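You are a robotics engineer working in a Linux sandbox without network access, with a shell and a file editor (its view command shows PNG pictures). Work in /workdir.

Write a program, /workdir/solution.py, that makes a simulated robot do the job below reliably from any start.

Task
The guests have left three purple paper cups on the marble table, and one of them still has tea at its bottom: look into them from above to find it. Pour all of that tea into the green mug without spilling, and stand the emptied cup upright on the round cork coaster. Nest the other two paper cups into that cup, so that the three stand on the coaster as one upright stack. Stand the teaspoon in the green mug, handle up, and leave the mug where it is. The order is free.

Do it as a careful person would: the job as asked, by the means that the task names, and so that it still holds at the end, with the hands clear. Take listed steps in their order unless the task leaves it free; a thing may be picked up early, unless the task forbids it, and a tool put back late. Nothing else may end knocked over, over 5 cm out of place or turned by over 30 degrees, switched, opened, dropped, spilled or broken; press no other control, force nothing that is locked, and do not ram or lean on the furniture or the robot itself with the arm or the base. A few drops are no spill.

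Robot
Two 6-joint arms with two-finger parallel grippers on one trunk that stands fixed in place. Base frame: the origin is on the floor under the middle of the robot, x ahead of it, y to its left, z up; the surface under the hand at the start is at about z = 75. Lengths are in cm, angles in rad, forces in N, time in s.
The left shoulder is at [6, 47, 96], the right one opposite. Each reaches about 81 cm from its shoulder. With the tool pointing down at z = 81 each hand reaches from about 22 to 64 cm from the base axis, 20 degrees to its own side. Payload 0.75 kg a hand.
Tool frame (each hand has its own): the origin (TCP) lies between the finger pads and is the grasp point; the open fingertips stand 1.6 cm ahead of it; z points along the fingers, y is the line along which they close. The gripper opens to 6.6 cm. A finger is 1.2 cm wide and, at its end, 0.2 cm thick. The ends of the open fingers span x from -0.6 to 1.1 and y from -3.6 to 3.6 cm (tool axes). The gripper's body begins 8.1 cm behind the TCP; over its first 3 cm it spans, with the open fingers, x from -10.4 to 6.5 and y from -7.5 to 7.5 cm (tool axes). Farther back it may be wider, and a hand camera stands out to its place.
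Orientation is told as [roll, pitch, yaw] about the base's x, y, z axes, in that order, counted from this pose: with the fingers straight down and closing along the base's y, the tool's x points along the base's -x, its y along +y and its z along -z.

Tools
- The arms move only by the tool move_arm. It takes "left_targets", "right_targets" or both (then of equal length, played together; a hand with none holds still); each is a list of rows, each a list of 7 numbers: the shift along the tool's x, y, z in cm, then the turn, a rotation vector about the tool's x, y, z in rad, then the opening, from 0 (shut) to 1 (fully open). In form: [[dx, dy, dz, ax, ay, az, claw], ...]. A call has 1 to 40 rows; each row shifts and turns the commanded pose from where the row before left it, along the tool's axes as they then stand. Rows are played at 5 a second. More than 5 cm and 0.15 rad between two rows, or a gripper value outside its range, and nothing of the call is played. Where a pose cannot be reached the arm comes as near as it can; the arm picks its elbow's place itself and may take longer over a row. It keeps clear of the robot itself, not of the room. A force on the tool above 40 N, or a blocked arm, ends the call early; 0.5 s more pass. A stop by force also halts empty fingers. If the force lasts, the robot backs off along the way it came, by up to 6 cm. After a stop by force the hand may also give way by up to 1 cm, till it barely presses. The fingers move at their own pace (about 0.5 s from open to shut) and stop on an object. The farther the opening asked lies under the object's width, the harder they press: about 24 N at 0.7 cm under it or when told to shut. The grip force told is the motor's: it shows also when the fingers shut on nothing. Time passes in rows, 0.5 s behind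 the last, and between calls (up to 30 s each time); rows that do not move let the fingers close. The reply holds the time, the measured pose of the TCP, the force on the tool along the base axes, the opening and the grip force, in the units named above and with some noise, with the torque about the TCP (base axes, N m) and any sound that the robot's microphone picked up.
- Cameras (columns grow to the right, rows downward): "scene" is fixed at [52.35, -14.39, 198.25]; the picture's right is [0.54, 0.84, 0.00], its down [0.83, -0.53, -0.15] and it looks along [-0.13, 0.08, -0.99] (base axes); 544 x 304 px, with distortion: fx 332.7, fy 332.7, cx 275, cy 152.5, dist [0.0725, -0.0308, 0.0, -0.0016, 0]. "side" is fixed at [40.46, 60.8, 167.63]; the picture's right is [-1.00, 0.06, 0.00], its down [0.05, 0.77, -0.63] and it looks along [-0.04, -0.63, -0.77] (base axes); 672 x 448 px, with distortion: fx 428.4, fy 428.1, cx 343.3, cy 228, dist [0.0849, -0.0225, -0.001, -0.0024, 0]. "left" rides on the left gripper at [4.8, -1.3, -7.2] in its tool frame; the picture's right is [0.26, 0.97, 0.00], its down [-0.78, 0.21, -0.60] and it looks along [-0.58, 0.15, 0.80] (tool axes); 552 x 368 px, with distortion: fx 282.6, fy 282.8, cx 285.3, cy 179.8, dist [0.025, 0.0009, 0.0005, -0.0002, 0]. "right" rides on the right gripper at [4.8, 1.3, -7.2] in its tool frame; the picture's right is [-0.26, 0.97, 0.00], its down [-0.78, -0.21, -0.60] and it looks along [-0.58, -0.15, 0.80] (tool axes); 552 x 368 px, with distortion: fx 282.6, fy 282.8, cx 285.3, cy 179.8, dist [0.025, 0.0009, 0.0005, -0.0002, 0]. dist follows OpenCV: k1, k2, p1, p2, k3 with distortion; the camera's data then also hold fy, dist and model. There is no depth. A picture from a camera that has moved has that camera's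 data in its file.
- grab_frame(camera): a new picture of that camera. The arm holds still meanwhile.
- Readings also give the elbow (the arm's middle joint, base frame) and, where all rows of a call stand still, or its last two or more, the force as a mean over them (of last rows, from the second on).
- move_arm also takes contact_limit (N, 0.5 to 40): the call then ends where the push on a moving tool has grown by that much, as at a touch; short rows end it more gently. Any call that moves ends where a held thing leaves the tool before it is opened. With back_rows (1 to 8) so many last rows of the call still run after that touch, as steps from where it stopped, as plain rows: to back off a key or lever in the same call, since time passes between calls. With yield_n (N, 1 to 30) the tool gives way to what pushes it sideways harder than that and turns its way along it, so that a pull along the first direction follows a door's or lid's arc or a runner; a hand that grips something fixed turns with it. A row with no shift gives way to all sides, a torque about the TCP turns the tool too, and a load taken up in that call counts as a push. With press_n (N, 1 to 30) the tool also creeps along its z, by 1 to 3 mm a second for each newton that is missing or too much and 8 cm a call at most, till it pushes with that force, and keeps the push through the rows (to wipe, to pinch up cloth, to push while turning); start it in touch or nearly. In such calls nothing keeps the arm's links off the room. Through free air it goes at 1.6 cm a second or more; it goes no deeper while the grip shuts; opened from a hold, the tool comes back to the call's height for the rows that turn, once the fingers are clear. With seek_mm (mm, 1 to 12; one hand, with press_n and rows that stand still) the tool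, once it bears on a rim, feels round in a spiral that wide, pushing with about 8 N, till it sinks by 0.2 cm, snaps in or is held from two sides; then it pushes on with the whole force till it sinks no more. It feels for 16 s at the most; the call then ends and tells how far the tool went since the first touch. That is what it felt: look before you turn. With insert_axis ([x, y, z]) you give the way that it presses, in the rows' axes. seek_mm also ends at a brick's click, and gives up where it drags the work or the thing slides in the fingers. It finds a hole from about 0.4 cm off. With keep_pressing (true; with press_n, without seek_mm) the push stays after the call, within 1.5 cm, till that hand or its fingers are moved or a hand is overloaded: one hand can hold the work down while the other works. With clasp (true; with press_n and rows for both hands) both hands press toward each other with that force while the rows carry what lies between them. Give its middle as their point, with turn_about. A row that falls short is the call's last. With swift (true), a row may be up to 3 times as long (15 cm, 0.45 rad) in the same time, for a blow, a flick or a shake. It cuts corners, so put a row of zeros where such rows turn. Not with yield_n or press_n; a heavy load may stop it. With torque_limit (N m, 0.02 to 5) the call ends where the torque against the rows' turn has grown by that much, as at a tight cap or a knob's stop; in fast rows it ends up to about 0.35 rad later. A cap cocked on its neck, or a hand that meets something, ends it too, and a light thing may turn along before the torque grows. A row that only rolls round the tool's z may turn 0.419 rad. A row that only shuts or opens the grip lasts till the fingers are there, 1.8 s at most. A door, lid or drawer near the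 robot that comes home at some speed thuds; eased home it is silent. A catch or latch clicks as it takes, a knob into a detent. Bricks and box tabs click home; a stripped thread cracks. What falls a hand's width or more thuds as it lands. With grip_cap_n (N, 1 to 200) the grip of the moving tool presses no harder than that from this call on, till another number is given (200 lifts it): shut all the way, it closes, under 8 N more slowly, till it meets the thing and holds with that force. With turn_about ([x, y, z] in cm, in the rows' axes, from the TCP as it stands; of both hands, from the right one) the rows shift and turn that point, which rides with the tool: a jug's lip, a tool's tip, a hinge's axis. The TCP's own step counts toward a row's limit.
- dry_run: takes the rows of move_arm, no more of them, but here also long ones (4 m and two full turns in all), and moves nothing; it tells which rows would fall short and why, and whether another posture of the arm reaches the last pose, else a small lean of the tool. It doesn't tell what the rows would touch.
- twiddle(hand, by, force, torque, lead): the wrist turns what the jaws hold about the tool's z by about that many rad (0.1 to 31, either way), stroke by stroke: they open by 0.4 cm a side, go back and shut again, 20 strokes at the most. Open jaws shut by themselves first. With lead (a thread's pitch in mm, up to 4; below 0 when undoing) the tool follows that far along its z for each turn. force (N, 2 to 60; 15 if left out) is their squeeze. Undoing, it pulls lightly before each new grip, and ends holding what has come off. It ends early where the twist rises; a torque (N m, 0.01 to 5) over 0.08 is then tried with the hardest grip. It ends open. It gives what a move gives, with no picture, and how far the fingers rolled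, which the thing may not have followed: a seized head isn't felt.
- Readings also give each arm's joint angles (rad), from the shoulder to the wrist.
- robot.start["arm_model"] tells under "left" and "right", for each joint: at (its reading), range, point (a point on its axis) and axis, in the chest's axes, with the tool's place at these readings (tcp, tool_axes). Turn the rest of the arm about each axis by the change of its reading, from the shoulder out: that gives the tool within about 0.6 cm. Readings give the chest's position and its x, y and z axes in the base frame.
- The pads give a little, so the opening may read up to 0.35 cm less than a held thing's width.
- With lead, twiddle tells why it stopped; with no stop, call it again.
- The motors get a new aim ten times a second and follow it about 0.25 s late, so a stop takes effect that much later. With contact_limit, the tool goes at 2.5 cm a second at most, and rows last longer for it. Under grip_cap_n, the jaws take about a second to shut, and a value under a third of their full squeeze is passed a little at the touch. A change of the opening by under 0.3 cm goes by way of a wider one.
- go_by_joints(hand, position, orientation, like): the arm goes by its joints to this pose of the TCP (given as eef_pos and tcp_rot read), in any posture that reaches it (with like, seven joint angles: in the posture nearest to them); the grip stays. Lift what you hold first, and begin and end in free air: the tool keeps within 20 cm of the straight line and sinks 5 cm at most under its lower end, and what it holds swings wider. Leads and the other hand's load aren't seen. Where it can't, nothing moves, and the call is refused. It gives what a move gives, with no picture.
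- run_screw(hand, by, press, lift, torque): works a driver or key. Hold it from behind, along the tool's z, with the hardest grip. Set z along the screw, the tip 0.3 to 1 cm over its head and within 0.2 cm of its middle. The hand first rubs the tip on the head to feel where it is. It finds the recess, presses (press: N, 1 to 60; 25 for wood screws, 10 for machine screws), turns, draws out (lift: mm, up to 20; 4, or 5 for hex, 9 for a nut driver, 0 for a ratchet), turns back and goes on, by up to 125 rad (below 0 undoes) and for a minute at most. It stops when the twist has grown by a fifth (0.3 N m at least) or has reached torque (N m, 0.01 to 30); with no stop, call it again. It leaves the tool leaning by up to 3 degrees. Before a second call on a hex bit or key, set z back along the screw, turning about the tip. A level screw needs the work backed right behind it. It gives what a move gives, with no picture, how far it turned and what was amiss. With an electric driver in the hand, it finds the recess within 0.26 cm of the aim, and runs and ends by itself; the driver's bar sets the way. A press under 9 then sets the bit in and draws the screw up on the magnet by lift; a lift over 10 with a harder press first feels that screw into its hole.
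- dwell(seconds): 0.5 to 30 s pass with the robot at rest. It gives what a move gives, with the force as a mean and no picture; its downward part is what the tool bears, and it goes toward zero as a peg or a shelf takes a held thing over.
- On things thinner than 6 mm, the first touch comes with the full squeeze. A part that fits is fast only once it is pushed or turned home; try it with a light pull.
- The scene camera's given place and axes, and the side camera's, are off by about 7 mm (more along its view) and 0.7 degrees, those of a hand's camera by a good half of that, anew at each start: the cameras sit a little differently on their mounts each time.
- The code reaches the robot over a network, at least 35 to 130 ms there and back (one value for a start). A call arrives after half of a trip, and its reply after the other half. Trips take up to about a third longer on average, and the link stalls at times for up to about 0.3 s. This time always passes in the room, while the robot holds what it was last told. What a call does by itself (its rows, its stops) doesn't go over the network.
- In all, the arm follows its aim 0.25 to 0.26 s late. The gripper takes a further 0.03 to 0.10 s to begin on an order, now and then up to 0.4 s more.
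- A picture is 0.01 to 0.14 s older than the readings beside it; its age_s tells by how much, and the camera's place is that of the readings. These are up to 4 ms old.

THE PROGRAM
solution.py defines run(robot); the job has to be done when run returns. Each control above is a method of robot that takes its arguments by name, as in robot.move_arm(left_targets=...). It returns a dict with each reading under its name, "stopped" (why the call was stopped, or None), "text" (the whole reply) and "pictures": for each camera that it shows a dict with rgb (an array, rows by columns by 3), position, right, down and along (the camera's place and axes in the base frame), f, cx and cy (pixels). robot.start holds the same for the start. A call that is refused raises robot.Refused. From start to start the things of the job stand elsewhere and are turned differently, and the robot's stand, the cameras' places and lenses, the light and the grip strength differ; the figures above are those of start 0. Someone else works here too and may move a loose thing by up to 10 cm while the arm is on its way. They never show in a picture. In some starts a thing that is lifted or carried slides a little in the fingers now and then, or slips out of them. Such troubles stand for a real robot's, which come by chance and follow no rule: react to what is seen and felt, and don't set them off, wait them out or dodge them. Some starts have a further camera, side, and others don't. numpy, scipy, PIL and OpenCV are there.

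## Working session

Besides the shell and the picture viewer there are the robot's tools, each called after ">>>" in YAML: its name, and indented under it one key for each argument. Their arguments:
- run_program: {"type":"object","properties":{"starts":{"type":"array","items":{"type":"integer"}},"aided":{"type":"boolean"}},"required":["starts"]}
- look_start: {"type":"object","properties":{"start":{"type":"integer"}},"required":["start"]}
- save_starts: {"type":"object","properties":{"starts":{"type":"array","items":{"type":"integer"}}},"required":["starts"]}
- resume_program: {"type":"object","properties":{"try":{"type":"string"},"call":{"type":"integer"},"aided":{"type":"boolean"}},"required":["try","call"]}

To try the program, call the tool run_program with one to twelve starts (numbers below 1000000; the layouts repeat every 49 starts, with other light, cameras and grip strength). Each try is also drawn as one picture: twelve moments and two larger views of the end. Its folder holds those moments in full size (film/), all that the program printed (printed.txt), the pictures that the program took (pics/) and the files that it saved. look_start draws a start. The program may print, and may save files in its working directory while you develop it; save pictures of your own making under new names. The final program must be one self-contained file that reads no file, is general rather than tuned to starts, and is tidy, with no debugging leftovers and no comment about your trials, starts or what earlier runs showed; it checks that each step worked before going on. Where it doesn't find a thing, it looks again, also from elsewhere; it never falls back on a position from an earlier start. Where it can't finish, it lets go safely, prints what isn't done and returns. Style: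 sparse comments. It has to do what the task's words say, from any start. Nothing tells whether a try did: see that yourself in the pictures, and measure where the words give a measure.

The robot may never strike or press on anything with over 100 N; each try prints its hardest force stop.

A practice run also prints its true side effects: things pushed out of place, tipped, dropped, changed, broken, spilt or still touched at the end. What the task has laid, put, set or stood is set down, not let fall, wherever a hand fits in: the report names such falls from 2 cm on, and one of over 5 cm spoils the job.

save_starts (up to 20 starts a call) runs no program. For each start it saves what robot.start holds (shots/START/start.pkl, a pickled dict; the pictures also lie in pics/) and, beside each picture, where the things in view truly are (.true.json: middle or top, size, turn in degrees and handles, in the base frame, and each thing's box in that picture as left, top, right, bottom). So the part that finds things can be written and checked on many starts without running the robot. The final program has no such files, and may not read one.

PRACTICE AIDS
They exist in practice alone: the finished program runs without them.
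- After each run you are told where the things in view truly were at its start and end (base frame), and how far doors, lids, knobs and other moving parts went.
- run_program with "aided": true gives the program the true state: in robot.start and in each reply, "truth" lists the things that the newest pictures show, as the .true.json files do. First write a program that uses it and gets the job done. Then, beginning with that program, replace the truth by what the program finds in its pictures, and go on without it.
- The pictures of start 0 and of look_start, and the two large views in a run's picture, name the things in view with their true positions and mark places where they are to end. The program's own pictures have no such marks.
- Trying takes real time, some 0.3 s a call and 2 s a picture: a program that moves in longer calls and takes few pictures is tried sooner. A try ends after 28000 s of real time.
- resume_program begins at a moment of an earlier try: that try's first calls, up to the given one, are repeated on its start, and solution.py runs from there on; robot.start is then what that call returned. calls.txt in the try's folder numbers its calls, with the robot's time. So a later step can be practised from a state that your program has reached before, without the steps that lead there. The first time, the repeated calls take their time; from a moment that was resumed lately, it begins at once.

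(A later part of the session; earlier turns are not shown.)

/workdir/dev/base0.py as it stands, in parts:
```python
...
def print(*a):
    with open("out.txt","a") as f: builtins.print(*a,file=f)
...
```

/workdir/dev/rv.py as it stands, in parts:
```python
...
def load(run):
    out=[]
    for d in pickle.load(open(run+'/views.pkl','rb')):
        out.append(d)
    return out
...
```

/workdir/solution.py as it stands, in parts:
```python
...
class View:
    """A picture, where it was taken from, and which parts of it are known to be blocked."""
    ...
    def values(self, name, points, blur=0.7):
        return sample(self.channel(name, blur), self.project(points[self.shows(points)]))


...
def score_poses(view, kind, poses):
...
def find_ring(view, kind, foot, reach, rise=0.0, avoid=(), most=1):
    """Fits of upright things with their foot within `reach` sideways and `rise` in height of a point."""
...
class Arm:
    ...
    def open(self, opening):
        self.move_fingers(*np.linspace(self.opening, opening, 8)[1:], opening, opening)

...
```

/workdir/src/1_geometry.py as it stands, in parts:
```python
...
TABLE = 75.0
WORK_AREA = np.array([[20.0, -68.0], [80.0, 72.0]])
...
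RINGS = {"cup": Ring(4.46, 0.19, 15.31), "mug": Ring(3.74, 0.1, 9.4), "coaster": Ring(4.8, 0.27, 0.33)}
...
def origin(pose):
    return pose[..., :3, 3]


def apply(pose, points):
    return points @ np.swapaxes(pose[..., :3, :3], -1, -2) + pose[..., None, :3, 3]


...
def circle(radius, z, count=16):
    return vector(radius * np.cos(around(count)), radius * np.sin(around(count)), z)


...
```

View /workdir/runs/046_start38/film.png

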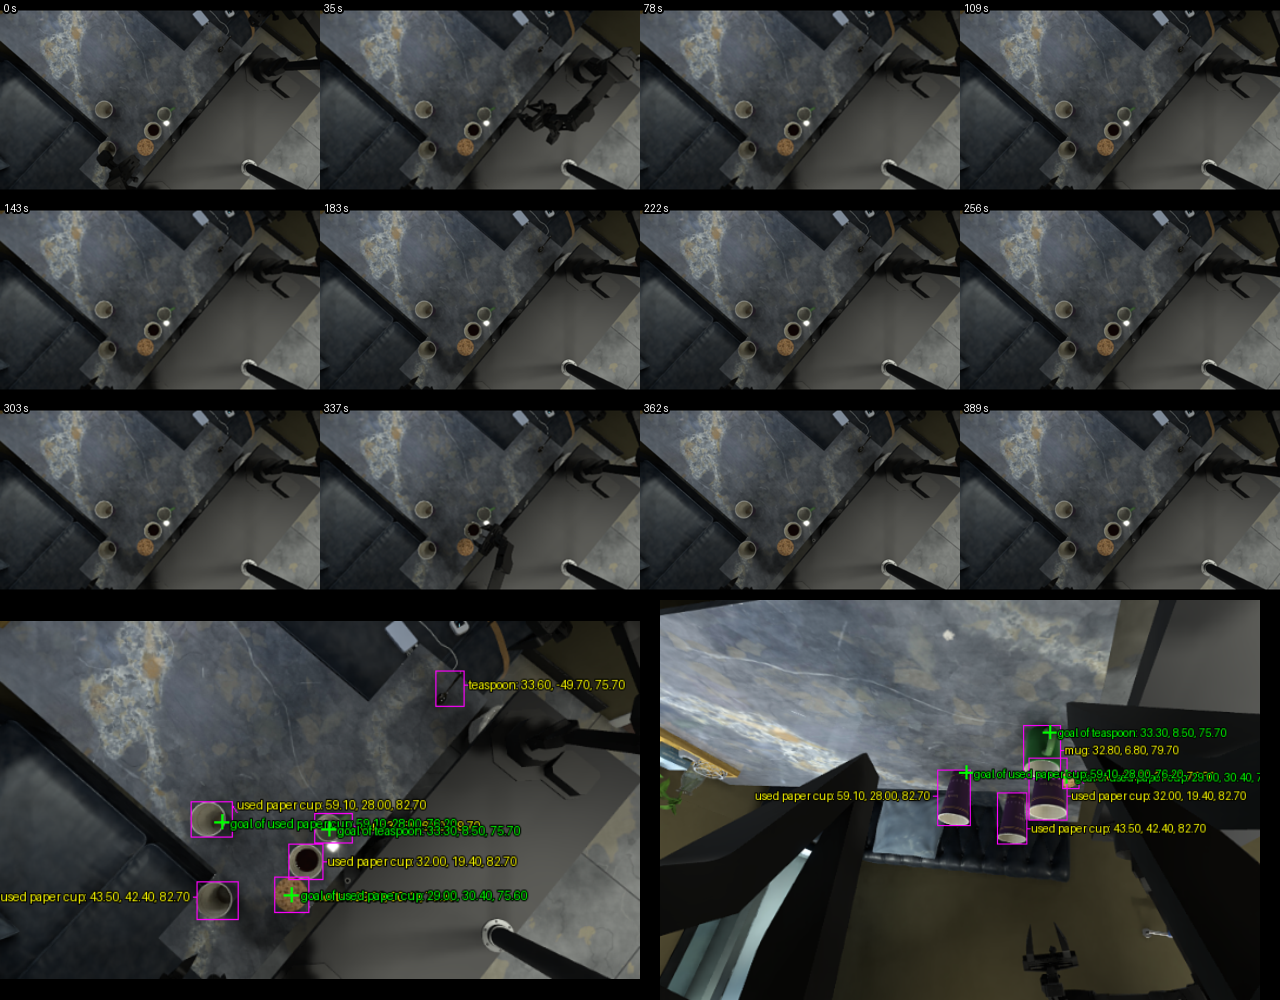

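```bash
cd /workdir && cat src/2_vision.py; ls runs/046_start38/pics | grep png | tr '\n' ' '
```

```text
# ---------------------------------------------------------------- vision

Fit = namedtuple("Fit", "pose covariance seen support")
Line = namedtuple("Line", "points normals channel taps weights bloom")
EDGE_BLOOM = 0.22
CHANNELS = {
    "light": lambda r, g, b: (r + g) / 2,
    "warm": lambda r, g, b: 200 * (r - b) / (r + b + 30),
    "green": lambda r, g, b: 200 * (g - np.maximum(r, b)) / (g + 30),
    "tea": lambda r, g, b: (r + 1) * (b + 1) / (g + 1) ** 2,
    "red": lambda r, g, b: (r + 1) / (g + 1),
    "glare": lambda r, g, b: cv2.dilate(g, np.ones((9, 9), np.uint8)),
}


def camera_pose(picture):
    u, _, vt = np.linalg.svd(np.array([picture["right"], picture["down"], picture["along"]], float).T)
    pose = at(np.asarray(picture["position"], float))
    pose[:3, :3] = u @ vt
    return pose


def sample(image, pixels):
    return map_coordinates(image, [pixels[..., 1], pixels[..., 0]], order=1, mode="nearest")


class View:
    """A picture, where it was taken from, and which parts of it are known to be blocked."""

    def __init__(self, camera, picture):
        self.camera = camera
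        self.rgb = np.asarray(picture["rgb"], np.float32)
        self.told_pose = self.pose = camera_pose(picture)
        self.focal = np.array([picture["f"], picture.get("fy", picture["f"])], float)
        self.centre = np.array([picture["cx"], picture["cy"]], float)
        self.distortion = picture.get("dist", np.zeros(5))
        self.blocked = np.zeros(self.rgb.shape[:2], np.uint8)
        self.channels = {}

    @property
    def eye(self):
        return origin(self.pose)

    def channel(self, name, blur=0.7):
        key = name, round(blur, 1)
        if key not in self.channels:
            self.channels[key] = CHANNELS[name](*cv2.split(cv2.GaussianBlur(self.rgb, (0, 0), key[1])))
        return self.channels[key]

    def depth(self, points):
        return (points - self.eye) @ self.pose[:3, Z]

    def pixels_per_cm(self, points):
        return self.focal[0] / np.maximum(self.depth(points), 5.0)

    def project(self, points):
        local = (points - self.eye) @ self.pose[:3, :3]
        x, y = (local[..., i] / np.maximum(local[..., Z], 0.3) for i in (X, Y))
        k1, k2, p1, p2, k3 = self.distortion
        r2 = np.minimum(x * x + y * y, 2.0)
        gain = 1 + r2 * (k1 + r2 * (k2 + r2 * k3)) + 2 * (p1 * y + p2 * x) * (r2 < 2)
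        return vector(x * gain + p2 * r2, y * gain + p1 * r2) * self.focal + self.centre

    def shows(self, points):
        u, v = np.moveaxis(np.rint(self.project(points)).astype(int), -1, 0)
        rows, columns = self.blocked.shape
        inside = (u > 2) & (u < columns - 3) & (v > 2) & (v < rows - 3) & (self.depth(points) > 1)
        return inside & (self.blocked[v * inside, u * inside] == 0)

    def block(self, corners):
        corners = corners[self.depth(corners) > 0.3]
        if len(corners) > 2:
            cv2.fillConvexPoly(self.blocked, cv2.convexHull(np.rint(self.project(corners)).astype(np.int32)), 1)

    def block_balls(self, centres, radii):
        for centre, radius in zip(centres, radii):
            self.block(centre + circle(radius, 0, 8) @ self.pose[:3, :3].T)

    def without(self, bodies):
        """The same view with these bodies blocked too."""
        view = copy(self)
        view.blocked = self.blocked.copy()
        for corners in bodies:
            view.block(corners)
        return view

    def values(self, name, points, blur=0.7):
        return sample(self.channel(name, blur), self.project(points[self.shows(points)]))


def ring_edge(view, kind, poses, count):
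    """The outer edge of a round thing's ring, at poses of its foot."""
    ring = RINGS[kind]
    eye = apply(inverse(poses), view.eye[None])
    points = circle(ring.radius, ring.height, count)
    out = unit(np.cross(points - eye, np.cross(UP, circle(1, 0, count)))) * np.sign(eye[..., 2:] - ring.height)
    normals = unit((out @ np.swapaxes(poses[..., :3, :3], -1, -2) @ view.pose[:3, :3])[..., :2])
    return Line(apply(poses, points + ring.bead * out), normals, "warm" if kind == "coaster" else "light",
                np.ones(normals.shape) * [-1, 1], np.array([1, -1]), EDGE_BLOOM)


def gold_band(view, poses, count):
    """The middle of the double stripe round a cup, where it faces the camera."""
    eye = apply(inverse(poses), view.eye[None])
    under_rim = cup_radius(BAND_HEIGHT) + 0.25 * np.maximum(eye[..., Z] - BAND_HEIGHT, 0)
    half = np.arccos(np.minimum(under_rim / length(eye[..., :2]), 0.99))
    angle = np.arctan2(eye[..., Y], eye[..., X]) + half * np.linspace(-0.75, 0.75, count)
    points, above, beside = (apply(poses, vector(cup_radius(z) * np.cos(a), cup_radius(z) * np.sin(a), z))
                             for a, z in ((angle, BAND_HEIGHT), (angle, BAND_HEIGHT + 0.19), (angle + 0.01, BAND_HEIGHT)))
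    normals = unit(view.project(beside) - view.project(points))[..., ::-1] * [1, -1]
    stripe = ((view.project(above) - view.project(points)) * normals).sum(-1, keepdims=True)
    return Line(points, normals, "warm", stripe * [-3, -1, 1, 3], np.array([-0.5, 0.5, 0.5, -0.5]), 0.0)


def line_levels(view, line, width, blur):
    pixels = view.project(line.points)[..., None, :] + line.normals[..., None, :] * line.taps[..., None] * width
    return sample(view.channel(line.channel, blur), pixels)


def score_poses(view, kind, poses):
    count = 24
    edge = ring_edge(view, kind, poses, count)
    blur = float(np.clip(np.round(0.25 * np.median(view.pixels_per_cm(edge.points))), 0.8, 6))
    shown = view.shows(edge.points)
    contrast = np.clip(line_levels(view, edge, 1.3 * blur, blur) @ edge.weights, -25, 25) * shown
    return contrast.sum(-1) / np.sqrt(count * np.maximum(shown.sum(-1), count / 3))


def trace_line(view, line, reach):
    """How far each point misses the picture's line, how it moves with the probes, and how plain the line is."""
    pixels, normal, scale = view.project(line.points), line.normals[0], view.pixels_per_cm(line.points[0])
    offsets = np.maximum(reach * scale, 2.0)[:, None] * np.linspace(-1, 1, 33)
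    across = offsets[:, :, None, None] + line.taps[0][:, None, :, None]
    image = view.channel(line.channel, 0.7 if scale.mean() < 12 else 1.2)
    levels = sample(image, pixels[0][:, None, None] + normal[:, None, None] * across)
    response = levels @ line.weights
    peaks = np.where(response == maximum_filter1d(response, 5), response, 0)
    best = np.argmax(peaks / (np.abs(levels[..., -1]) + 30) * (1 - 0.3 * np.linspace(-1, 1, 33) ** 2), 1)[:, None]
    miss, strength = (np.take_along_axis(a, best, 1)[:, 0] for a in (offsets - line.bloom, response))
    return miss, ((pixels[1:] - pixels[0]) * normal).sum(-1).T, strength, scale, view.shows(line.points[0])


def refine(view, kind, pose, slack, pinch=None):
    """Pull an outline onto the picture. The slack is about its ring's centre, or about a held cup's pinch."""
    pivot = shift(0, 0, RINGS[kind].height) if pinch is None else at(pinch)
    probes = np.vstack([np.zeros(6), np.diag([0.01] * 3 + [0.001] * 3)])
    prior = np.diag(1 / np.square(slack))
    step = np.zeros(6)
    for reach in (0.8, 0.6, 0.4, 0.3, 0.2, 0.2) if pinch is None else (0.4, 0.3, 0.2, 0.2, 0.15):
        poses = pose @ pivot @ nudge(step + probes) @ inverse(pivot)
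        lines = [ring_edge(view, kind, poses, 96)] + ([] if pinch is None else [gold_band(view, poses, 16)])
        miss, motion, strength, scale, shown = map(np.concatenate, zip(*(trace_line(view, line, reach) for line in lines)))
        jacobian, usable, tolerance = motion / probes.sum(0), shown & (strength > 6), np.maximum(0.8, 0.08 * scale)
        change = np.zeros(6)
        for _ in range(5):
            weight = usable / (1 + ((miss - jacobian @ change) / (3 * reach * tolerance)) ** 2)
            information = jacobian.T * weight @ jacobian + prior
            change = np.linalg.solve(information, jacobian.T @ (weight * miss) - prior @ step)
        step = step + change
    agreeing = usable & (np.abs(miss - jacobian @ change) < tolerance)
    parts = [np.s_[:96], np.s_[96:]][:len(lines)]
    return Fit(pose @ pivot @ nudge(step) @ inverse(pivot), np.linalg.inv(information), shown[:96].mean(),
               np.mean([agreeing[part].sum() / max(shown[part].sum(), 6) for part in parts]))


def looks_like(view, kind, pose):
    ring = RINGS[kind]

    def level(name, points, share=50):
        values = view.values(name, apply(pose, points))
        return np.percentile(values, share) if len(values) > 5 else np.nan

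    inside = np.vstack([circle(f * ring.radius, ring.height, 32) for f in (0.6, 0.75, 0.9)])
    if kind == "coaster":
        return level("warm", inside, 25) > 40 and level("light", inside, 15) > 45
    rim = circle(ring.radius - 0.1, ring.height, 48)
    if not (level("warm", rim) < 35 and level("light", rim, 70) > 65 and level("light", inside, 25) < 225):
        return False
    if kind == "mug":
        body = np.vstack([circle(r, z, 96) for r, z in ((4, 2), (4, 5), (5, 8), (6, 8))])
        return level("green", body, 98.5) > 25
    return True


def find_ring(view, kind, foot, reach, rise=0.0, avoid=(), most=1):
    """Fits of upright things with their foot within `reach` sideways and `rise` in height of a point."""
    across = span(reach, 0.45 if reach < 20 else 0.7)
    feet = foot + grid(across, across, span(rise, 1.2))
    feet = feet[length(feet[:, :2] - foot[:2]) <= reach]
    feet = feet[((feet[:, :2] > WORK_AREA[0] - rise) & (feet[:, :2] < WORK_AREA[1] + rise)).all(1)]
    for other in avoid:
        feet = feet[length(feet[:, :2] - other[:2]) > 6]
    feet = feet[view.shows(feet[:, None] + circle(RINGS[kind].radius, RINGS[kind].height, 12)).mean(1) > 0.25]
    if not len(feet):
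        return []
    scores = score_poses(view, kind, at(feet))
    slack = (3, 3, 3, 0.15, 0.15, 1e-3) if view.camera in SIDE else (3, 3, 3, 0.03, 0.03, 1e-3)
    fits = []
    for _ in range(2 * most + (2 if reach < 20 else 8)):
        best = np.argmax(scores)
        if scores[best] < 6 or len(fits) == most:
            break
        fit = refine(view, kind, at(feet[best]), slack)
        found = origin(fit.pose)
        height_doubt = rise + 0.8 + 4e-4 * length(found - view.eye) * abs(view.eye[Z] - found[Z])
        good = (fit.seen > 0.3 and fit.support > 0.85 - 0.2 * fit.seen and abs(found[Z] - foot[Z]) < height_doubt
                and fit.pose[Z, Z] > 0.97 and all(length((found - other)[:2]) > 6 for other in avoid)
                and looks_like(view, kind, fit.pose))
        if good:
            fits.append(fit)
        scores[length(feet[:, :2] - feet[best, :2]) < (7 if good else 1.5)] = 0
    return fits


def held_cup_scores(view, poses, blur):
    """How plainly the rim and the band both show, at each pose."""
    score = 1.0
    for line, width in ((ring_edge(view, "cup", poses, 48), 1.3 * blur), (gold_band(view, poses, 12), 1.0)):
        levels = line_levels(view, line, width, blur)
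        contrast = np.clip(levels @ line.weights / (np.abs(levels[..., -1]) + 30), 0, 3)
        shown = view.shows(line.points)
        score = score * (np.sqrt(contrast) * shown).sum(-1) / np.maximum(shown.sum(-1), 7)
    return score


def find_held_cup(view, tool, expected):
    """The pose in the tool's axes of the cup between the fingers, or None if there is none."""
    lean, depth, sideways = grid(np.arange(-0.3, 0.95, 0.04), np.arange(-1.0, 2.6, 0.12), [-0.2, 0, 0.2]).T
    grips = cup_grip(view.camera, lean, depth) @ shift(0, sideways, 0)
    fits = [refine(view, "cup", tool @ grip, (0.08, 0.15, 0.4, 0.06, 0.012, 1e-3), origin(inverse(grip)))
            for grip in [expected, *grips[np.argsort(-held_cup_scores(view, tool @ grips, 2.0))[:5]]]]
    fit = max(fits, key=lambda fit: held_cup_scores(view, fit.pose, 1.2) * fit.support ** 2)
    pinch = origin(inverse(fit.pose) @ tool @ shift(PAD_MIDDLE, 0, 0))
    if fit.seen < 0.1 or fit.support < 0.7 or pinch[Z] > CUP_HEIGHT + FINGERTIP:
        return None
    return inverse(tool) @ fit.pose @ turn(Z, np.arctan2(-pinch[Y], -pinch[X]))


def seen_through_mouth(view, kind, foot, radius, height):
    """Points of a level disc in a vessel, as far as the wall does not hide them."""
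    mouth = RINGS[kind]
    points = foot + grid(span(radius, 0.15), span(radius, 0.15), [height])
    through = points + (view.eye - points) * ((mouth.height - height) / (view.eye[Z] - points[:, 2:]))
    return points[(length((points - foot)[:, :2]) < radius) & (length((through - foot)[:, :2]) < mouth.radius - 0.7)]


def shows_tea(view, kind, foot):
    """Whether a vessel's floor has the tint of tea against its wall; None if too little of it is seen."""
    floor = view.values("tea", seen_through_mouth(view, kind, foot, 2.1, 1.5), 2.0)
    wall = view.values("tea", foot + circle(RINGS[kind].radius - 0.5, RINGS[kind].height), 2.0)
    return bool(np.median(floor) > 1.25 * np.median(wall)) if len(floor) > 200 and len(wall) else None


def shows_handle_in_tea(view, mug_foot):
    """Whether something grey, other than a lamp's reflection, cuts into the tea in the mug."""
    tea = seen_through_mouth(view, "mug", mug_foot, 2.7, 3.5)
    grey = (view.values("red", tea) < 1.3) & (view.values("light", tea) > 25) & (view.values("glare", tea) < 170)
    return bool(grey.sum() > 22)


000_left.png 000_right.png 000_scene.png 000_side.png 004_scene.png 005_side.png 007_left.png 010_left.png 012_left.png 014_left.png 017_left.png 021_right.png 024_right.png 026_right.png 029_right.png 031_right.png 035_left.png 039_left.png 044_left.png 047_left.png 048_scene.png 050_left.png 053_left.png 054_scene.png 055_scene.png 057_left.png 061_left.png 065_left.png 068_left.png 069_scene.png 071_left.png 074_left.png 075_scene.png 076_scene.png 079_left.png 083_left.png 087_left.png 089_left.png 090_scene.png 092_left.png 094_left.png 095_scene.png 096_scene.png 098_left.png 102_left.png 106_left.png 108_left.png 109_scene.png 111_left.png 113_left.png 114_scene.png 115_scene.png 117_left.png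 121_left.png 124_left.png 127_left.png 128_scene.png 130_left.png 132_left.png 133_scene.png 134_scene.png 136_left.png 140_left.png 143_left.png 146_left.png 147_scene.png 149_left.png 151_left.png 152_scene.png 153_scene.png 155_left.png 158_left.png 162_left.png 164_left.png 165_scene.png 167_left.png 169_left.png 170_scene.png 171_scene.png 173_left.png 176_left.png 180_left.png 182_left.png 183_scene.png 185_left.png 187_left.png 188_scene.png 189_scene.png 191_left.png 195_left.png 198_left.png 200_left.png 201_scene.png 203_left.png 205_left.png 206_scene.png 207_scene.png 208_scene.png 210_left.png 213_left.png 217_left.png 
```

```bash
cd /workdir && cat dev/rv.py | head -30; python3 dev/rv.py runs/046_start38 v/a38.png 35 39 44 47 50 53; cat dev/trace.py | head -150
```

```text
import sys,pickle,glob; sys.path.insert(0,'/workdir')
import solution as S, numpy as np, cv2
from solution import *
def load(run):
    out=[]
    for d in pickle.load(open(run+'/views.pkl','rb')):
        out.append(d)
    return out
def mk(d):
    v=View.__new__(View); v.__dict__.update(d)
    v.rgb=cv2.imdecode(d['rgb'],1).astype(np.float32); v.blocked=cv2.imdecode(d['blocked'],0); v.channels={}
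    return v
def img(v,gain=1.0,mask=True):
    im=np.clip(v.rgb*gain,0,255).astype(np.uint8)[...,::-1].copy()
    if mask:
        cs,_=cv2.findContours(v.blocked,cv2.RETR_LIST,cv2.CHAIN_APPROX_SIMPLE); cv2.drawContours(im,cs,-1,(255,128,0),1)
    return im
def dots(im,v,pts,col,r=1,s=1):
    for p in v.project(pts).reshape(-1,2):
        if abs(p).max()<5000: cv2.circle(im,(int(round((p[0]+.5)*s-.5)),int(round((p[1]+.5)*s-.5))),r,col,-1)
def label(im,t,y=14): cv2.putText(im,t,(3,y),0,0.45,(0,0,0),3); cv2.putText(im,t,(3,y),0,0.45,(0,255,255),1)
def sheet(ims,cols,name,scale=1):
    h=max(i.shape[0] for i in ims); w=max(i.shape[1] for i in ims); rows=-(-len(ims)//cols)
    o=np.zeros((rows*h,cols*w,3),np.uint8)
    for k,i in enumerate(ims): o[k//cols*h:k//cols*h+i.shape[0],k%cols*w:k%cols*w+i.shape[1]]=i
    cv2.imwrite(name,cv2.resize(o,None,fx=scale,fy=scale,interpolation=cv2.INTER_AREA))
if __name__=='__main__':
    run=sys.argv[1]; ns=[int(x) for x in sys.argv[3:]]; ims=[]
    for d in load(run):
        if d['n'] in ns:


# ======================= development tracer =======================
import pickle as _pk, time as _tm, traceback as _tb, functools as _ft
_LOG=[]; _S={'truth':[], 'depth':0, 'n':0, 't':0, 'job':None, 'pic':0}
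def _log(*a):
    with open('out.txt','a') as f: print('%3d %5.0f'%(_S['n'],_S['t']),' '*_S['depth'],*a,file=f)
def _f(v,n=2): return '['+' '.join('%.*f'%(n,x) for x in np.ravel(v))+']'
_KN={'used paper cup':'cup','mug':'mug','coaster':'coaster','teaspoon':'spoon'}
def _true(kind,p):
    c=[]
    for t in _S['truth']:
        if _KN.get(t['name'])==kind and 'tilt' in t:
            x=np.array(t['centre'],float)
            if kind=='mug': x[:2]-=1.87*np.array([np.cos(np.radians(t['yaw'])),np.sin(np.radians(t['yaw']))])
            c.append((x,t))
    return min(c,key=lambda c:length(c[0]-p)) if c else (None,None)
def _watch():
    now=[(t['name'],np.array(t['centre']),t['tilt']) for t in _S['truth'] if 'tilt' in t and t['name'] in _KN]; old=_S.get('old'); _S['old']=now; j=_S['job']
    if not old or not j: return
    held=[apply(a.pose,a.load).mean(0) for a in j.scene.arms if a.load is not None]
    new=[x for x in now if not any(x[0]==o[0] and length(x[1]-o[1])<0.75 for o in old)]
    for m,d,u in old:
        if any(m==x[0] and length(x[1]-d)<0.75 for x in now) or any(length(h-d)<5 for h in held): continue
        c=[x for x in new if x[0]==m]
        if c: _log('** MOVED',m,d,'->',[(x[1],x[2]) for x in c],'tcp',[_f(origin(a.pose),0) for a in j.scene.arms])
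def _start(st):
    st=dict(st)
    if _NOSIDE(st): st['pictures']={k:v for k,v in st['pictures'].items() if k!='side'}
    _log('cameras',list(st['pictures'])); return st
_NOSIDE=lambda st:int(round(st['left_eef_pos'][0]*100))%2==0
class _Robot:
    def __init__(s,r): s.r=r; s.start=_start(r.start); s.Refused=r.Refused; _S['truth']=r.start.get('truth',[]); _LOG.append(('start',{},r.start))
    def __getattr__(s,name):
        def call(**kw):
            r=getattr(s.r,name)(**kw); _S['n']+=1; _S['t']=r.get('time',_S['t']); _S['truth']=r.get('truth',_S['truth'])
            _watch()
            _LOG.append((name,kw,{k:v for k,v in r.items() if k!='pictures'}))
            odd=[x for x in r['text'].split('\n') if not x.startswith(('left_','right_','time','chest','taken','stops so far')) and 'allow a turn' not in x]
            if odd or r['stopped']: _log('!!',name,r['stopped'],odd)
            return r
        return call
def _wrap(cls,name,after=None,enter=False):
    f=getattr(cls,name)
    @_ft.wraps(f)
    def g(*a,**k):
        if enter: _log('>',name,*[getattr(x,'hand',getattr(x,'kind','')) for x in a[1:]]); _S['depth']+=1
        try: r=f(*a,**k)
        except Setback as e:
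            if not hasattr(e,'told'): _log('SETBACK',name,e); e.told=1
            raise
        finally:
            if enter: _S['depth']-=1
        if after: after(r,*a,**k)
        return r
    setattr(cls,name,g)
_VIEWS=[]
def _a_look(v,s,cam):
    v.n=_S['n']; d=dict(v.__dict__); d['rgb']=cv2.imencode('.png',v.rgb.astype(np.uint8))[1]; d['blocked']=cv2.imencode('.png',v.blocked)[1]; d['channels']={}
    d['truth']=_S['truth']; d['things']=[(t.kind,t.foot.copy(),t.body) for t in s.things]; d['arms']={a.hand:(a.pose,a.opening,a.load) for a in s.arms}; d['grip']=_S['job'].cups.grip; d['wet']=_S['job'].tea_cup and _S['job'].tea_cup.wet_side
    d['why']=[x.name for x in _tb.extract_stack() if x.name not in('g','look','_a_look')][-4:]
    _VIEWS.append(d)
def _a_sight(r,s,view,thing,search=0):
    if r is None and not search: return
    x,t=_true(thing.kind,thing.foot+[0,0,7.7]); e=''
    if r and hasattr(s.survey,'last'): e='sur %.1f seen %.2f sup %.2f'%s.survey.last
    if (search and 'look_again' not in [x.name for x in _tb.extract_stack()]) or r is False or (r and s.survey.last[0]>3): _log('sight'+'*'*(search>5),view.camera,thing.kind,r,_f(thing.foot,1),'err '+_f((thing.foot-x)[:2]) if t else '',e,(t['foot_top_z'],t['tilt']) if t and thing.kind=='cup' and t['foot_top_z'][0]!=75 else '')
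def _a_sur(r,s,view,kind,fit,mark): s.last=(r,fit.seen,fit.support)
def _a_see(r,j):
    arm,grip=j.arm,j.grip
    T=arm.pose@r; c=apply(T,np.array([[0,0,7.75]]))[0]; x,t=_true('cup',c); d=inverse(grip)@r
    _log('in hand: pinch',_f(origin(inverse(r))),'turned',_f(np.degrees(rotation_vector(d)),1),'tilt %.1f'%np.degrees(np.arccos(min(1,T[2,2]))),('true %d err %s'%(t['tilt'],_f(c-x)) if t else ''),'open',arm.opening,arm.readings[arm.hand+'_gripper_force'])
_st=Arm.settle
def _settle(s,goal,within=0.2,point=(0,0,0),*a,**k):
    P=np.array([point],float); n=_S['n']; e0=(apply(s.pose,P)-apply(goal,P))[0]; r=_st(s,goal,within,point,*a,**k)
    _log('settle',s.hand,_f(e0),'->',_f((apply(s.pose,P)-apply(goal,P))[0]),_S['n']-n,'q',_f(s.joints,1),'F',_f(s.readings[s.hand+'_ft_force'],0)); return r
Arm.settle=_settle
def _a_cal(r,s,arm):
    v=s.survey; sd=np.sqrt(np.diag(v.covariance)); i=v.joint_error[arm.hand]; m=v.mount_error[arm.hand]
    _log('cal',arm.hand,_f(np.degrees(v.values[i]),1),_f(np.degrees(sd[i]),1),_f(v.values[m][:3]),_f(sd[m][:3]),len(v.sightings[arm.hand]))
def _sp(p): return (_f(origin(p)[:2],1),round(float(np.degrees(np.arctan2(p[1,0],p[0,0])))))
def _tsp():
    x,t=_true('spoon',np.zeros(3)); return ('true',_f(x,1),t['yaw'],t['tilt'],t['foot_top_z']) if t else ''
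def _a_sp(r,s):
    _log('spoons','z%.0f'%s.eye[2],[(*_sp(q.pose),round(float(q.score),2)) for q in r[:2]],_tsp())
def _a_spg(r,s):
    P=s.arm.pose@s.grip; _log('spoon grip',s.arm.opening,s.arm.grip_force,'believed',_f(origin(P@shift(0,0,.7)),1),'tilt %.0f'%np.degrees(np.arcsin(-P[2,0])),_tsp())
_wrap(SpoonFinder,'fitted',lambda r,s,p,a:_log('handle',_sp(p),'->',_sp(r.pose),'%.2f'%r.score,_tsp()))
_wrap(SpoonHandler,'check_grip',_a_spg)
_wrap(SpoonHandler,'plan_grasp',lambda r,s,*a:_log('spoon plan',r and (r[0].hand,'lean %.2f'%np.arcsin(r[1][2,0]))))
_wrap(Arm,'feel_down',lambda r,s,h:_log('feel_down want %.2f at %.2f aimed %.2f'%(h,s.pose[2,3],s.aimed_pose[2,3]),'F',_f(s.readings[s.hand+'_ft_force'],0)))
for _n in ('pick','find','find_near','bring','put','release','recover','stand_in_mug'): _wrap(SpoonHandler,_n,None,True)
_wrap(Scene,'look',_a_look); _wrap(Scene,'sight',_a_sight); _wrap(Survey,'surprise',_a_sur); _wrap(CupHandler,'see_cup',_a_see); _wrap(Scene,'calibrate',_a_cal,True); _wrap(SpoonFinder,'spoons',_a_sp)
_wrap(Scene,'inspect',lambda r,s,t,*a,**k:_log('inspect',t.kind,'tea',t.has_tea,'spoon',t.has_spoon,'foot',_f(t.foot,1),_tsp() if t.kind=='mug' else ''))
_wrap(CupHandler,'plan_grasp',lambda r,j,*a:_log('plan',r and (r[0].hand,'lean %.2f'%np.arcsin(r[1][0,2]))))
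for _n in [n for n,f in vars(Job).items() if callable(f) and not n.startswith('_') and not n.endswith('choices') and n not in('on_coaster','next_cup_step','next_spoon_step','not_done')]: _wrap(Job,_n,None,True)
for _n in ('pick','bring','release','set_down','put_aside','recover'): _wrap(CupHandler,_n,None,True)
_wrap(Job,'__init__',lambda r,j,*a:_S.update(job=j))
_run=run
def run(robot):
    t=_tm.time(); c=_tm.process_time()
    try: _run(_Robot(robot))
    except Exception: _log(_tb.format_exc()); print('CRASH',_tb.format_exc()[-300:])
    finally:
        _log('END real %.0f cpu %.0f'%(_tm.time()-t,_tm.process_time()-c),[(t['name'][-5:],t['centre'],t['tilt'],t['foot_top_z']) for t in _S['truth'] if 'tilt' in t])
        _pk.dump(_LOG,open('log.pkl','wb')); _pk.dump(_VIEWS,open('views.pkl','wb'))Traceback (most recent call last):
  File "/workdir/dev/rv.py", line 29, in <module>
    for d in load(run):
             ~~~~^^^^^
  File "/workdir/dev/rv.py", line 6, in load
    for d in pickle.load(open(run+'/views.pkl','rb')):
                         ~~~~^^^^^^^^^^^^^^^^^^^^^^^
FileNotFoundError: [Errno 2] No such file or directory: 'runs/046_start38/views.pkl'
```

View /workdir/v/a38.png

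```text
The path /workdir/v/a38.png does not exist. Please provide a valid path.
```

```bash
cd /workdir && cat > dev/pv.py <<'E'
import sys,glob,cv2,numpy as np
run,out=sys.argv[1:3]; ims=[]
for n in sys.argv[3:]:
    f=glob.glob(f'{run}/pics/{int(n):03d}_*.png')[0]; im=cv2.imread(f)
    im=cv2.resize(im,(460,int(460*im.shape[0]/im.shape[1])),interpolation=cv2.INTER_AREA); im=cv2.copyMakeBorder(im,0,310-im.shape[0],0,0,0)
    cv2.putText(im,f.split('/')[-1],(3,14),0,0.5,(0,255,255),1); ims.append(im)
while len(ims)%3: ims.append(ims[0]*0)
cv2.imwrite(out,np.vstack([np.hstack(ims[i:i+3]) for i in range(0,len(ims),3)]))
E
python3 dev/pv.py runs/046_start38 v/a38.png 35 39 44 47 50 53
```

```text
(no output)
```

View /workdir/v/a38.png

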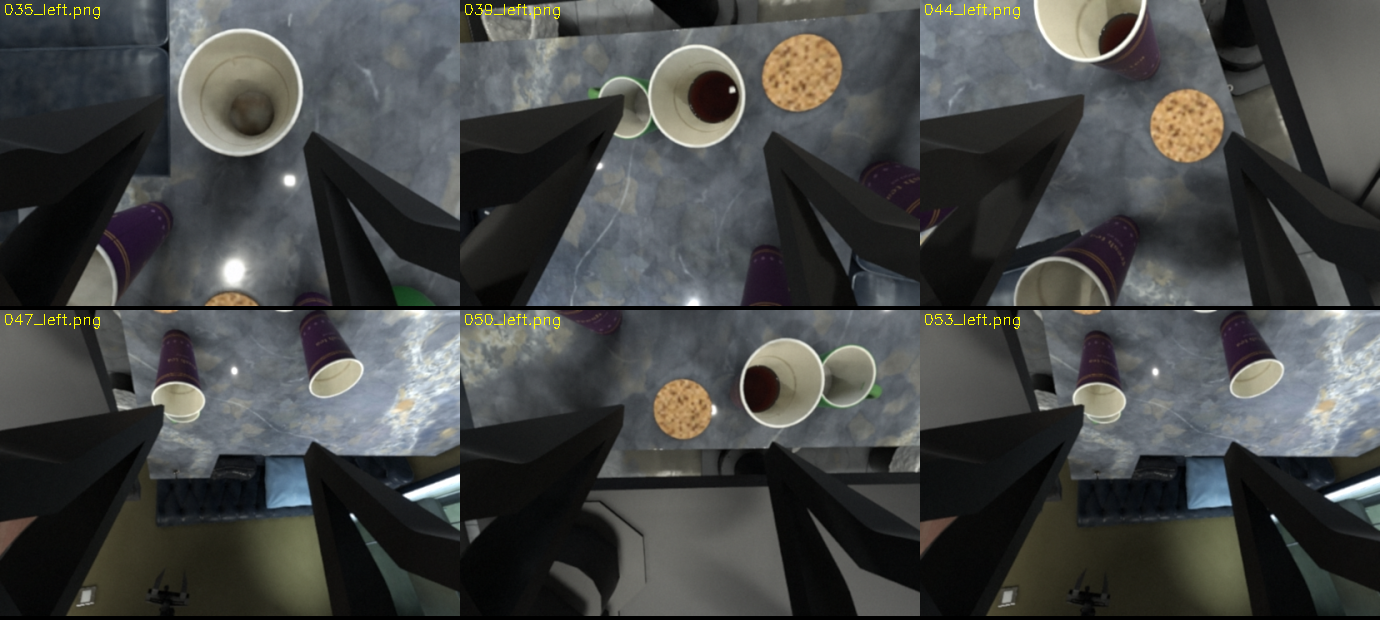

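```bash
cd /workdir && cat src/1_geometry.py | sed -n 1,45p; cat src/4_survey.py; cat > dev/t38.py <<'E'
import sys,json; sys.path.insert(0,'/workdir')
from solution import *
from PIL import Image
def pic(run,name):
    c=json.load(open(f'{run}/pics/{name}.json')); c['rgb']=np.array(Image.open(f'{run}/pics/{name}.png').convert('RGB')); return View(name.split('_')[1],c)
for name in ('004_scene','005_side','048_scene'):
    v=pic('runs/046_start38',name)
    for kind in RINGS:
        for f in find_ring(v,kind,np.r_[WORK_AREA.mean(0),TABLE],80,0,[],5):
            r=RINGS[kind]; rim=apply(f.pose,circle(r.radius-0.1,r.height,48)); ins=apply(f.pose,np.vstack([circle(k*r.radius,r.height,32) for k in (0.6,.75,.9)]))
            print(name,kind,origin(f.pose).round(1),round(f.seen,2),round(f.support,2),'rim warm',np.median(v.values('warm',rim)).round(),'inside warm',np.percentile(v.values('warm',ins),[25,50]).round(),'score',score_poses(v,kind,f.pose).round(1))
E
python3 dev/t38.py
```

```text
"""Pour the tea into the mug, nest the paper cups on the coaster, stand the spoon in the mug.

Lengths are in cm, angles in rad and poses are 4x4 matrices. The arms and the cameras are
calibrated against each other on the round edges of the cups, the mug and the coaster.
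"""
from collections import namedtuple
from contextlib import suppress
from copy import copy
from functools import cache
from itertools import product

import cv2
import numpy as np
from scipy.ndimage import map_coordinates, maximum_filter1d
from scipy.spatial import Delaunay
from scipy.spatial.transform import Rotation

X, Y, Z = 0, 1, 2
UP = np.array([0.0, 0.0, 1.0])
TABLE = 75.0
WORK_AREA = np.array([[20.0, -68.0], [80.0, 72.0]])
PLATFORM_FRONT, PLATFORM_TOP = 19.7, 83.5

Ring = namedtuple("Ring", "radius bead height")
RINGS = {"cup": Ring(4.46, 0.19, 15.31), "mug": Ring(3.74, 0.1, 9.4), "coaster": Ring(4.8, 0.27, 0.33)}
CUP_HEIGHT, CUP_FOOT, CUP_TAPER, BAND_HEIGHT, NESTED_HEIGHT = 15.5, 2.88, 0.1, 13.04, 1.3
MUG_HEIGHT, MUG_RADIUS, MUG_HANDLE_REACH = 9.5, 3.9, 7.7
COASTER_HEIGHT = 0.6

SIDE = {"left": -1, "right": 1}
UPPER_ARM, ELBOW_OFFSET, FOREARM, WRIST_TO_TCP = 30.0, 6.0, 30.0, 19.97
JOINT_MIN = np.array([-1.9, -1.3, 0.45, -2.9, 0.25, -2.93])
JOINT_MAX = np.array([1.9, 1.15, 2.7, 2.9, 2.08, 2.93])
FULL_OPENING, FINGERTIP, PAD_MIDDLE = 6.6, 1.6, 0.25


class Setback(Exception):
    """A step did not work out; it may be tried again after a fresh look."""


# ---------------------------------------------------------------- geometry

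def turn(axis, angle):
    angle = np.asarray(angle, float)
    i, j = (axis + 1) % 3, (axis + 2) % 3

# ---------------------------------------------------------------- calibration

Sighting = namedtuple("Sighting", "joints mark seen whitening")


class Survey:
    """Joint offsets, camera mounts and ring positions that together explain all sightings best."""

    def __init__(self, start):
        self.values, self.expected, self.doubt = np.zeros(0), np.zeros(0), np.zeros(0)
        self.covariance = np.zeros((0, 0))
        self.mounts, self.mount_error, self.joint_error, self.sightings = {}, {}, {}, {}
        for hand in SIDE:
            self.joint_error[hand] = self.add_unknowns(
                np.zeros(10), np.radians([1.6, 0.8, 0.9, 3.0, 2.2, 1.8, 0.4, 0.4, 0.5, 0.5]))
        for camera, picture in start["pictures"].items():
            self.mounts[camera] = camera_pose(picture)
            doubt = [0.6, 0.6, 1.0] + [0.01] * 3
            if camera in SIDE:
                self.mounts[camera] = inverse(read_pose(start, camera)) @ self.mounts[camera]
                doubt = [0.27] * 3 + [0.005] * 3
            self.mount_error[camera] = self.add_unknowns(np.zeros(6), doubt)
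            self.sightings[camera] = []

    def add_unknowns(self, expected, doubt):
        old = len(self.values)
        self.values, self.expected = np.r_[self.values, expected], np.r_[self.expected, expected]
        self.doubt = np.r_[self.doubt, doubt]
        covariance = np.diag(self.doubt ** 2)
        covariance[:old, :old] = self.covariance
        self.covariance = covariance
        return np.arange(old, len(self.values))

    def add_mark(self, point, doubt, height_doubt):
        return self.add_unknowns(point, [doubt, doubt, height_doubt])

    def joint_offsets(self, hand, q, values=None):
        """True joint angles less the read ones: a zero error and a sag under gravity."""
        error = (self.values if values is None else values)[..., self.joint_error[hand]]
        fore = q[..., 1] + q[..., 2]
        levers = vector(0, np.sin(q[..., 1]), np.sin(fore + q[..., 4] * np.cos(q[..., 3])) / 2,
                        np.sin(fore) * np.sin(q[..., 3]) * np.sin(q[..., 4]),
                        np.sin(fore) * np.cos(q[..., 3]) * np.cos(q[..., 4]) + np.cos(fore) * np.sin(q[..., 4]), 0)
        return error[..., :6] + levers * error[..., [6, 6, 7, 8, 9, 9]]

    def joints_of(self, view):
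        if view.camera not in SIDE:
            return np.zeros(6)
        return joints_for(view.camera, view.told_pose @ inverse(self.mounts[view.camera]))

    def camera_at(self, camera, q, values):
        pose = self.mounts[camera] @ nudge(values[..., self.mount_error[camera]])
        return tool_pose(camera, q + self.joint_offsets(camera, q, values)) @ pose if camera in SIDE else pose

    def correct(self, view):
        view.pose = self.camera_at(view.camera, self.joints_of(view), self.values)

    def predict(self, camera, q, marks):
        """Ring centres and the upright direction in the camera's axes, with their derivatives."""
        used = np.unique(np.r_[self.mount_error[camera], self.joint_error.get(camera, marks[0]), marks.ravel()])
        values = (self.values + 1e-5 * np.vstack([0 * self.values, np.eye(len(self.values))[used]]))
        poses = self.camera_at(camera, q, values[:, None])
        centres = np.einsum("...i,...ij->...j", values[:, marks] - origin(poses), poses[..., :3, :3])
        seen = np.concatenate(np.broadcast_arrays(centres, poses[..., Z, :3]), -1)
        jacobian = np.zeros(seen.shape[1:] + self.values.shape)
        jacobian[..., used] = np.moveaxis(seen[1:] - seen[0], 0, -1) / 1e-5
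        return seen[0], jacobian

    def forecast(self, view, mark):
        seen, jacobian = self.predict(view.camera, self.joints_of(view)[None], mark[None])
        return seen[0, :3], jacobian[0, :3] @ self.covariance @ jacobian[0, :3].T

    @staticmethod
    def measurement(view, kind, fit):
        ring = inverse(view.pose) @ fit.pose @ shift(0, 0, RINGS[kind].height)
        centre, distance = origin(ring), length(origin(ring))
        spread = np.zeros((6, 6))
        spread[:3, :3], spread[3:, 3], spread[3:, 4] = ring[:3, :3], -ring[:3, Y], ring[:3, X]
        across = 0.06 + 0.001 * distance if view.camera in SIDE else 0.1
        covariance = spread @ fit.covariance @ spread.T
        covariance += np.diag([across ** 2] * 3 + [0.02 ** 2 if view.camera in SIDE else 1] * 3)
        covariance[:3, :3] += np.outer(centre, centre) * (0.003 + 2.5e-4 * distance) ** 2
        return np.r_[centre, ring[:3, Z]], covariance

    def surprise(self, view, kind, fit, mark):
        """How many standard deviations a fit lies from its mark."""
        (expected, doubt), (seen, noise) = self.forecast(view, mark), self.measurement(view, kind, fit)
        miss = seen[:3] - expected
        return np.sqrt(miss @ np.linalg.solve(doubt + noise[:3, :3], miss))

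    def add_sighting(self, view, kind, fit, mark):
        seen, covariance = self.measurement(view, kind, fit)
        whitening = np.linalg.inv(np.linalg.cholesky(covariance))
        self.sightings[view.camera].append(Sighting(self.joints_of(view), mark, seen, whitening))
        self.adjust(trusted=view.camera)
        self.adjust()
        self.correct(view)

    def adjust(self, trusted=None):
        """One robust Gauss-Newton step; the newest sighting of the trusted camera gets full weight."""
        information = np.diag(self.doubt ** -2.0)
        pull = information @ (self.expected - self.values)
        for camera, sightings in self.sightings.items():
            if not sightings:
                continue
            q, marks, seen, whitening = map(np.array, zip(*sightings))
            predicted, jacobian = self.predict(camera, q, marks)
            miss = (whitening @ (seen - predicted)[..., None])[..., 0]
            weight = 1 / np.sqrt(1 + (miss ** 2).sum(1) / 16)
            if camera == trusted:
                weight[-1] = 1
            rows = (weight[:, None, None] * whitening @ jacobian).reshape(-1, len(self.values))
            information += rows.T @ rows
            pull += rows.T @ (weight[:, None] * miss).ravel()
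        self.covariance = np.linalg.inv(information)
        self.values = self.values + self.covariance @ pull


def read_pose(reply, hand):
    roll, pitch, yaw = reply[hand + "_tcp_rot"]
    return at(np.array(reply[hand + "_eef_pos"])) @ turn(Z, yaw) @ turn(Y, pitch) @ turn(X, roll) @ turn(Y, np.pi)

004_scene cup [58.9 27.7 77.1] 1.0 1.0 rim warm -8.0 inside warm [-3.  3.] score 25.0
004_scene cup [32.1 19.3 76.1] 1.0 1.0 rim warm -5.0 inside warm [0. 4.] score 24.3
004_scene cup [29.3 29.3 67.6] 1.0 0.92 rim warm 32.0 inside warm [40. 42.] score 23.0
004_scene cup [43.6 42.  76.6] 1.0 0.93 rim warm -7.0 inside warm [-3.  1.] score 22.3
004_scene mug [33.4  8.6 78.9] 1.0 0.85 rim warm -8.0 inside warm [-6. -5.] score 15.3
005_side cup [43.9 42.4 74.3] 1.0 1.0 rim warm 5.0 inside warm [11. 14.] score 25.0
005_side cup [59.7 28.  74.5] 1.0 1.0 rim warm 5.0 inside warm [11. 15.] score 25.0
005_side cup [33.1 19.6 75.4] 1.0 0.94 rim warm 7.0 inside warm [13. 14.] score 22.8
005_side mug [34.7  9.2 76.3] 1.0 1.0 rim warm 3.0 inside warm [3. 5.] score 23.1
005_side coaster [30.4 30.8 76. ] 1.0 1.0 rim warm 45.0 inside warm [53. 56.] score 25.0
048_scene cup [32.1 19.3 76. ] 1.0 1.0 rim warm -5.0 inside warm [-0.  4.] score 24.3
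048_scene cup [58.9 27.7 77.1] 1.0 1.0 rim warm -8.0 inside warm [-3.  3.] score 25.0
048_scene cup [29.3 29.3 67.6] 1.0 0.93 rim warm 32.0 inside warm [40. 43.] score 23.0
048_scene cup [43.6 42.  76.9] 1.0 0.93 rim warm -7.0 inside warm [-3.  1.] score 22.4
048_scene mug [33.4  8.6 78.9] 1.0 0.85 rim warm -7.0 inside warm [-6. -5.] score 15.3
```

```bash
cd /workdir && ls shots | tr '\n' ' '; ls shots/$(ls shots | head -1) shots/$(ls shots | head -1)/pics; ls dev; cat dev/fake.py
```

```text
0 1 10 11 12 13 14 15 16 17 18 19 2 3 4 5 6 7 8 9 shots/0:
pics
start.pkl

shots/0/pics:
000_left.json
000_left.png
000_left.true.json
000_right.json
000_right.png
000_right.true.json
000_scene.json
000_scene.png
000_scene.true.json
000_side.json
000_side.png
000_side.true.json
base0.py
cal0.pkl
cal10.pkl
cal6.pkl
calfit.py
calmodel.py
ends.py
exp1.py
exp2.py
exp3.py
exp4.py
exp5.py
exp_head.py
fake.py
gen.sh
kin0.py
last.py
mk_sp.py
peek.py
peek2.py
pv.py
rv.py
sp_views.py
sub.py
t38.py
t_along.py
t_close.py
t_drops.py
t_drops2.py
t_fric.py
t_grip.py
t_hand.py
t_held.py
t_held2.py
t_held3.py
t_held4.py
t_held5.py
t_inmug.py
t_inmug2.py
t_kick.py
t_lean.py
t_purple.py
t_scene.py
t_slide.py
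t_sp2.py
t_sp3.py
t_spoon.py
t_stack.py
t_stripe.py
t_tea.py
trace.py
vis0.py
import sys,pickle,json,glob,types,time,traceback; sys.path.insert(0,'/workdir')
import numpy as np
S=types.ModuleType('S'); exec(compile(''.join(open(f).read() for f in sorted(glob.glob('/workdir/src/[0-9]*.py'))),'/workdir/solution.py','exec'),S.__dict__)
globals().update({k:v for k,v in S.__dict__.items() if not k.startswith('__')})
def layout(i):
    L={'cup':[]}; seen=set()
    for f in glob.glob(f'/workdir/shots/{i}/pics/*.true.json'):
        j=json.load(open(f)); j=j['things'] if isinstance(j,dict) else j
        for t in j:
            if 'centre' not in t: continue
            c=np.array(t['centre'],float); key=(t['name'],tuple(c))
            if key in seen: continue
            seen.add(key); a=np.radians(t['yaw']); c[2]=75
            if t['name']=='used paper cup': L['cup'].append(c)
            elif t['name']=='mug': L['mug']=c-1.87*np.array([np.cos(a),np.sin(a),0])
            elif t['name']=='coaster': L['coaster']=c
            elif t['name']=='teaspoon': L['spoon']=at(c)@turn(Z,a)
    L.setdefault('coaster',np.array([30,40,75.])); L['cup'].sort(key=lambda c:length(c-L['mug']))
    return L
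def jiggle(L,seed):
    rng=np.random.default_rng(seed); P=L['cup']+[L['mug'],L['coaster'],L['spoon'][:3,3]]
    L['spoon'][:3,:3]=turn(Z,rng.uniform(0,7))[:3,:3]
    for p in P:
        for _ in range(50):
            a=rng.uniform(0,7); q=p+rng.uniform(3,10)*np.array([np.cos(a),np.sin(a),0])
            if q[0]>26 and min(length((q-o)[:2]) for o in P if o is not p)>12.5 and 23<min(length((q-shoulder(h))[:2]) for h in SIDE)<66: p[:]=q; break
class Fake:
    class Refused(Exception): pass
    def __init__(s,i):
        s.start=pickle.load(open(f'/workdir/shots/{i}/start.pkl','rb')); s.r={k:v for k,v in s.start.items() if k!='pictures'}
        s.cmd={h:read_pose(s.r,h) for h in SIDE}; s.t=0; s.n=0; s.qs=[]
    def move_arm(s,**kw):
        s.n+=1
        for h in SIDE:
            rows=kw.get(h+'_targets')
            if rows is None: continue
            assert len(rows)<=40
            for r in np.array(rows):
                assert length(r[:3])<=5 and length(r[3:6])<=0.15,r
                s.cmd[h]=s.cmd[h]@nudge(r[:6]); s.t+=0.2; s.qs.append(joints_for(h,s.cmd[h]))
            s.t+=0.6
            s.r[h+'_eef_pos']=origin(s.cmd[h]); s.r[h+'_tcp_rot']=Rotation.from_matrix((s.cmd[h]@turn(Y,np.pi))[:3,:3]).as_euler('xyz')
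            s.r[h+'_opening']=max(r[6]*6.6,0.5); s.r[h+'_gripper_force']=25
        s.r['stopped']=None; s.r['text']=''; s.r['time']=s.t
        return dict(s.r)
    def dwell(s,seconds): s.t+=seconds; return dict(s.r)
def stub(L):
    def find(s):
        for t,p in zip(list(s.lost),L['cup']+[L['mug'],L['coaster']]): t.stands_at(p); s.things.append(t); s.lost.remove(t)
        s.places_on_table=[t.mark for t in s.things]
    Scene.find_lost=find; Scene.look=lambda s,c:types.SimpleNamespace(camera=c); Scene.sight_all=lambda s,v:None
    def sight(s,v,t,*k):
        if s.survey.doubt[t.mark[2]]>1: t.stands_at(t.foot+0.6*UP)
        return True
    Scene.sight=sight
    Scene.confirm=lambda s,*a,**k:0.0; SpoonHandler.finder=lambda s,*a,**k:types.SimpleNamespace(spoons=lambda:[Spoon(L['spoon'],1)],fitted=lambda p,a:Spoon(p,1)); SpoonHandler.handle_seen=lambda s,a,p:p
    def rel(s):
        P=s.arm.pose@s.grip; L['in']=P[2,3]>78; L['spoon']=at(np.r_[P[:2,3],75])@turn(Z,heading_of(P)); PL.append('sp:'+s.arm.hand[0]+'%.0f'%(10*np.arcsin(s.grip[2,0]))); _rel(s)
    SpoonHandler.release=rel; S.shows_handle_in_tea=lambda *a:bool(L.get('in',False))
    n=[0]
    def tea(v,k,foot):
        if k=='mug': return True
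        if length(foot-L['cup'][0])<1 and not n[0]: n[0]=1; return True
        return False
    S.shows_tea=tea; CupHandler.see_cup=lambda j:j.grip; Arm.settle=lambda *a,**k:None; S.JOINT_FRICTION[:]=0
    Arm.feel_down=lambda a,h:a.move_straight(raised(a.pose,-1)); S.print=lambda *a:OUT.append(' '.join(map(str,a)))
_rel=SpoonHandler.release; OUT=[]
PL=[]
_pg=CupHandler.plan_grasp
def pg(s,cup,goal):
    r=_pg(s,cup,goal); PL.append(goal.thing.kind[:2]+':'+(r[0].hand[0]+'%.0f'%(10*abs(np.arcsin(r[1][0,2]))) if r else '-')); return r
CupHandler.plan_grasp=pg
if __name__=='__main__':
    for i in map(int,sys.argv[1:]):
        L=layout(i%100); PL.clear(); i<100 or jiggle(L,i); stub(L); r=Fake(i%100); t=time.time()
        try: OUT.clear(); run(r); res='|'.join(dict.fromkeys(OUT))
        except Setback as e: res=str(e)+' '+' '.join(x.name for x in traceback.extract_tb(e.__traceback__)[2:])
        print(i,res,' '.join(PL),'sim %.0f calls %d cpu %.0f'%(r.t,r.n,time.time()-t),L['cup'][0][:2],L['mug'][:2].round())
```

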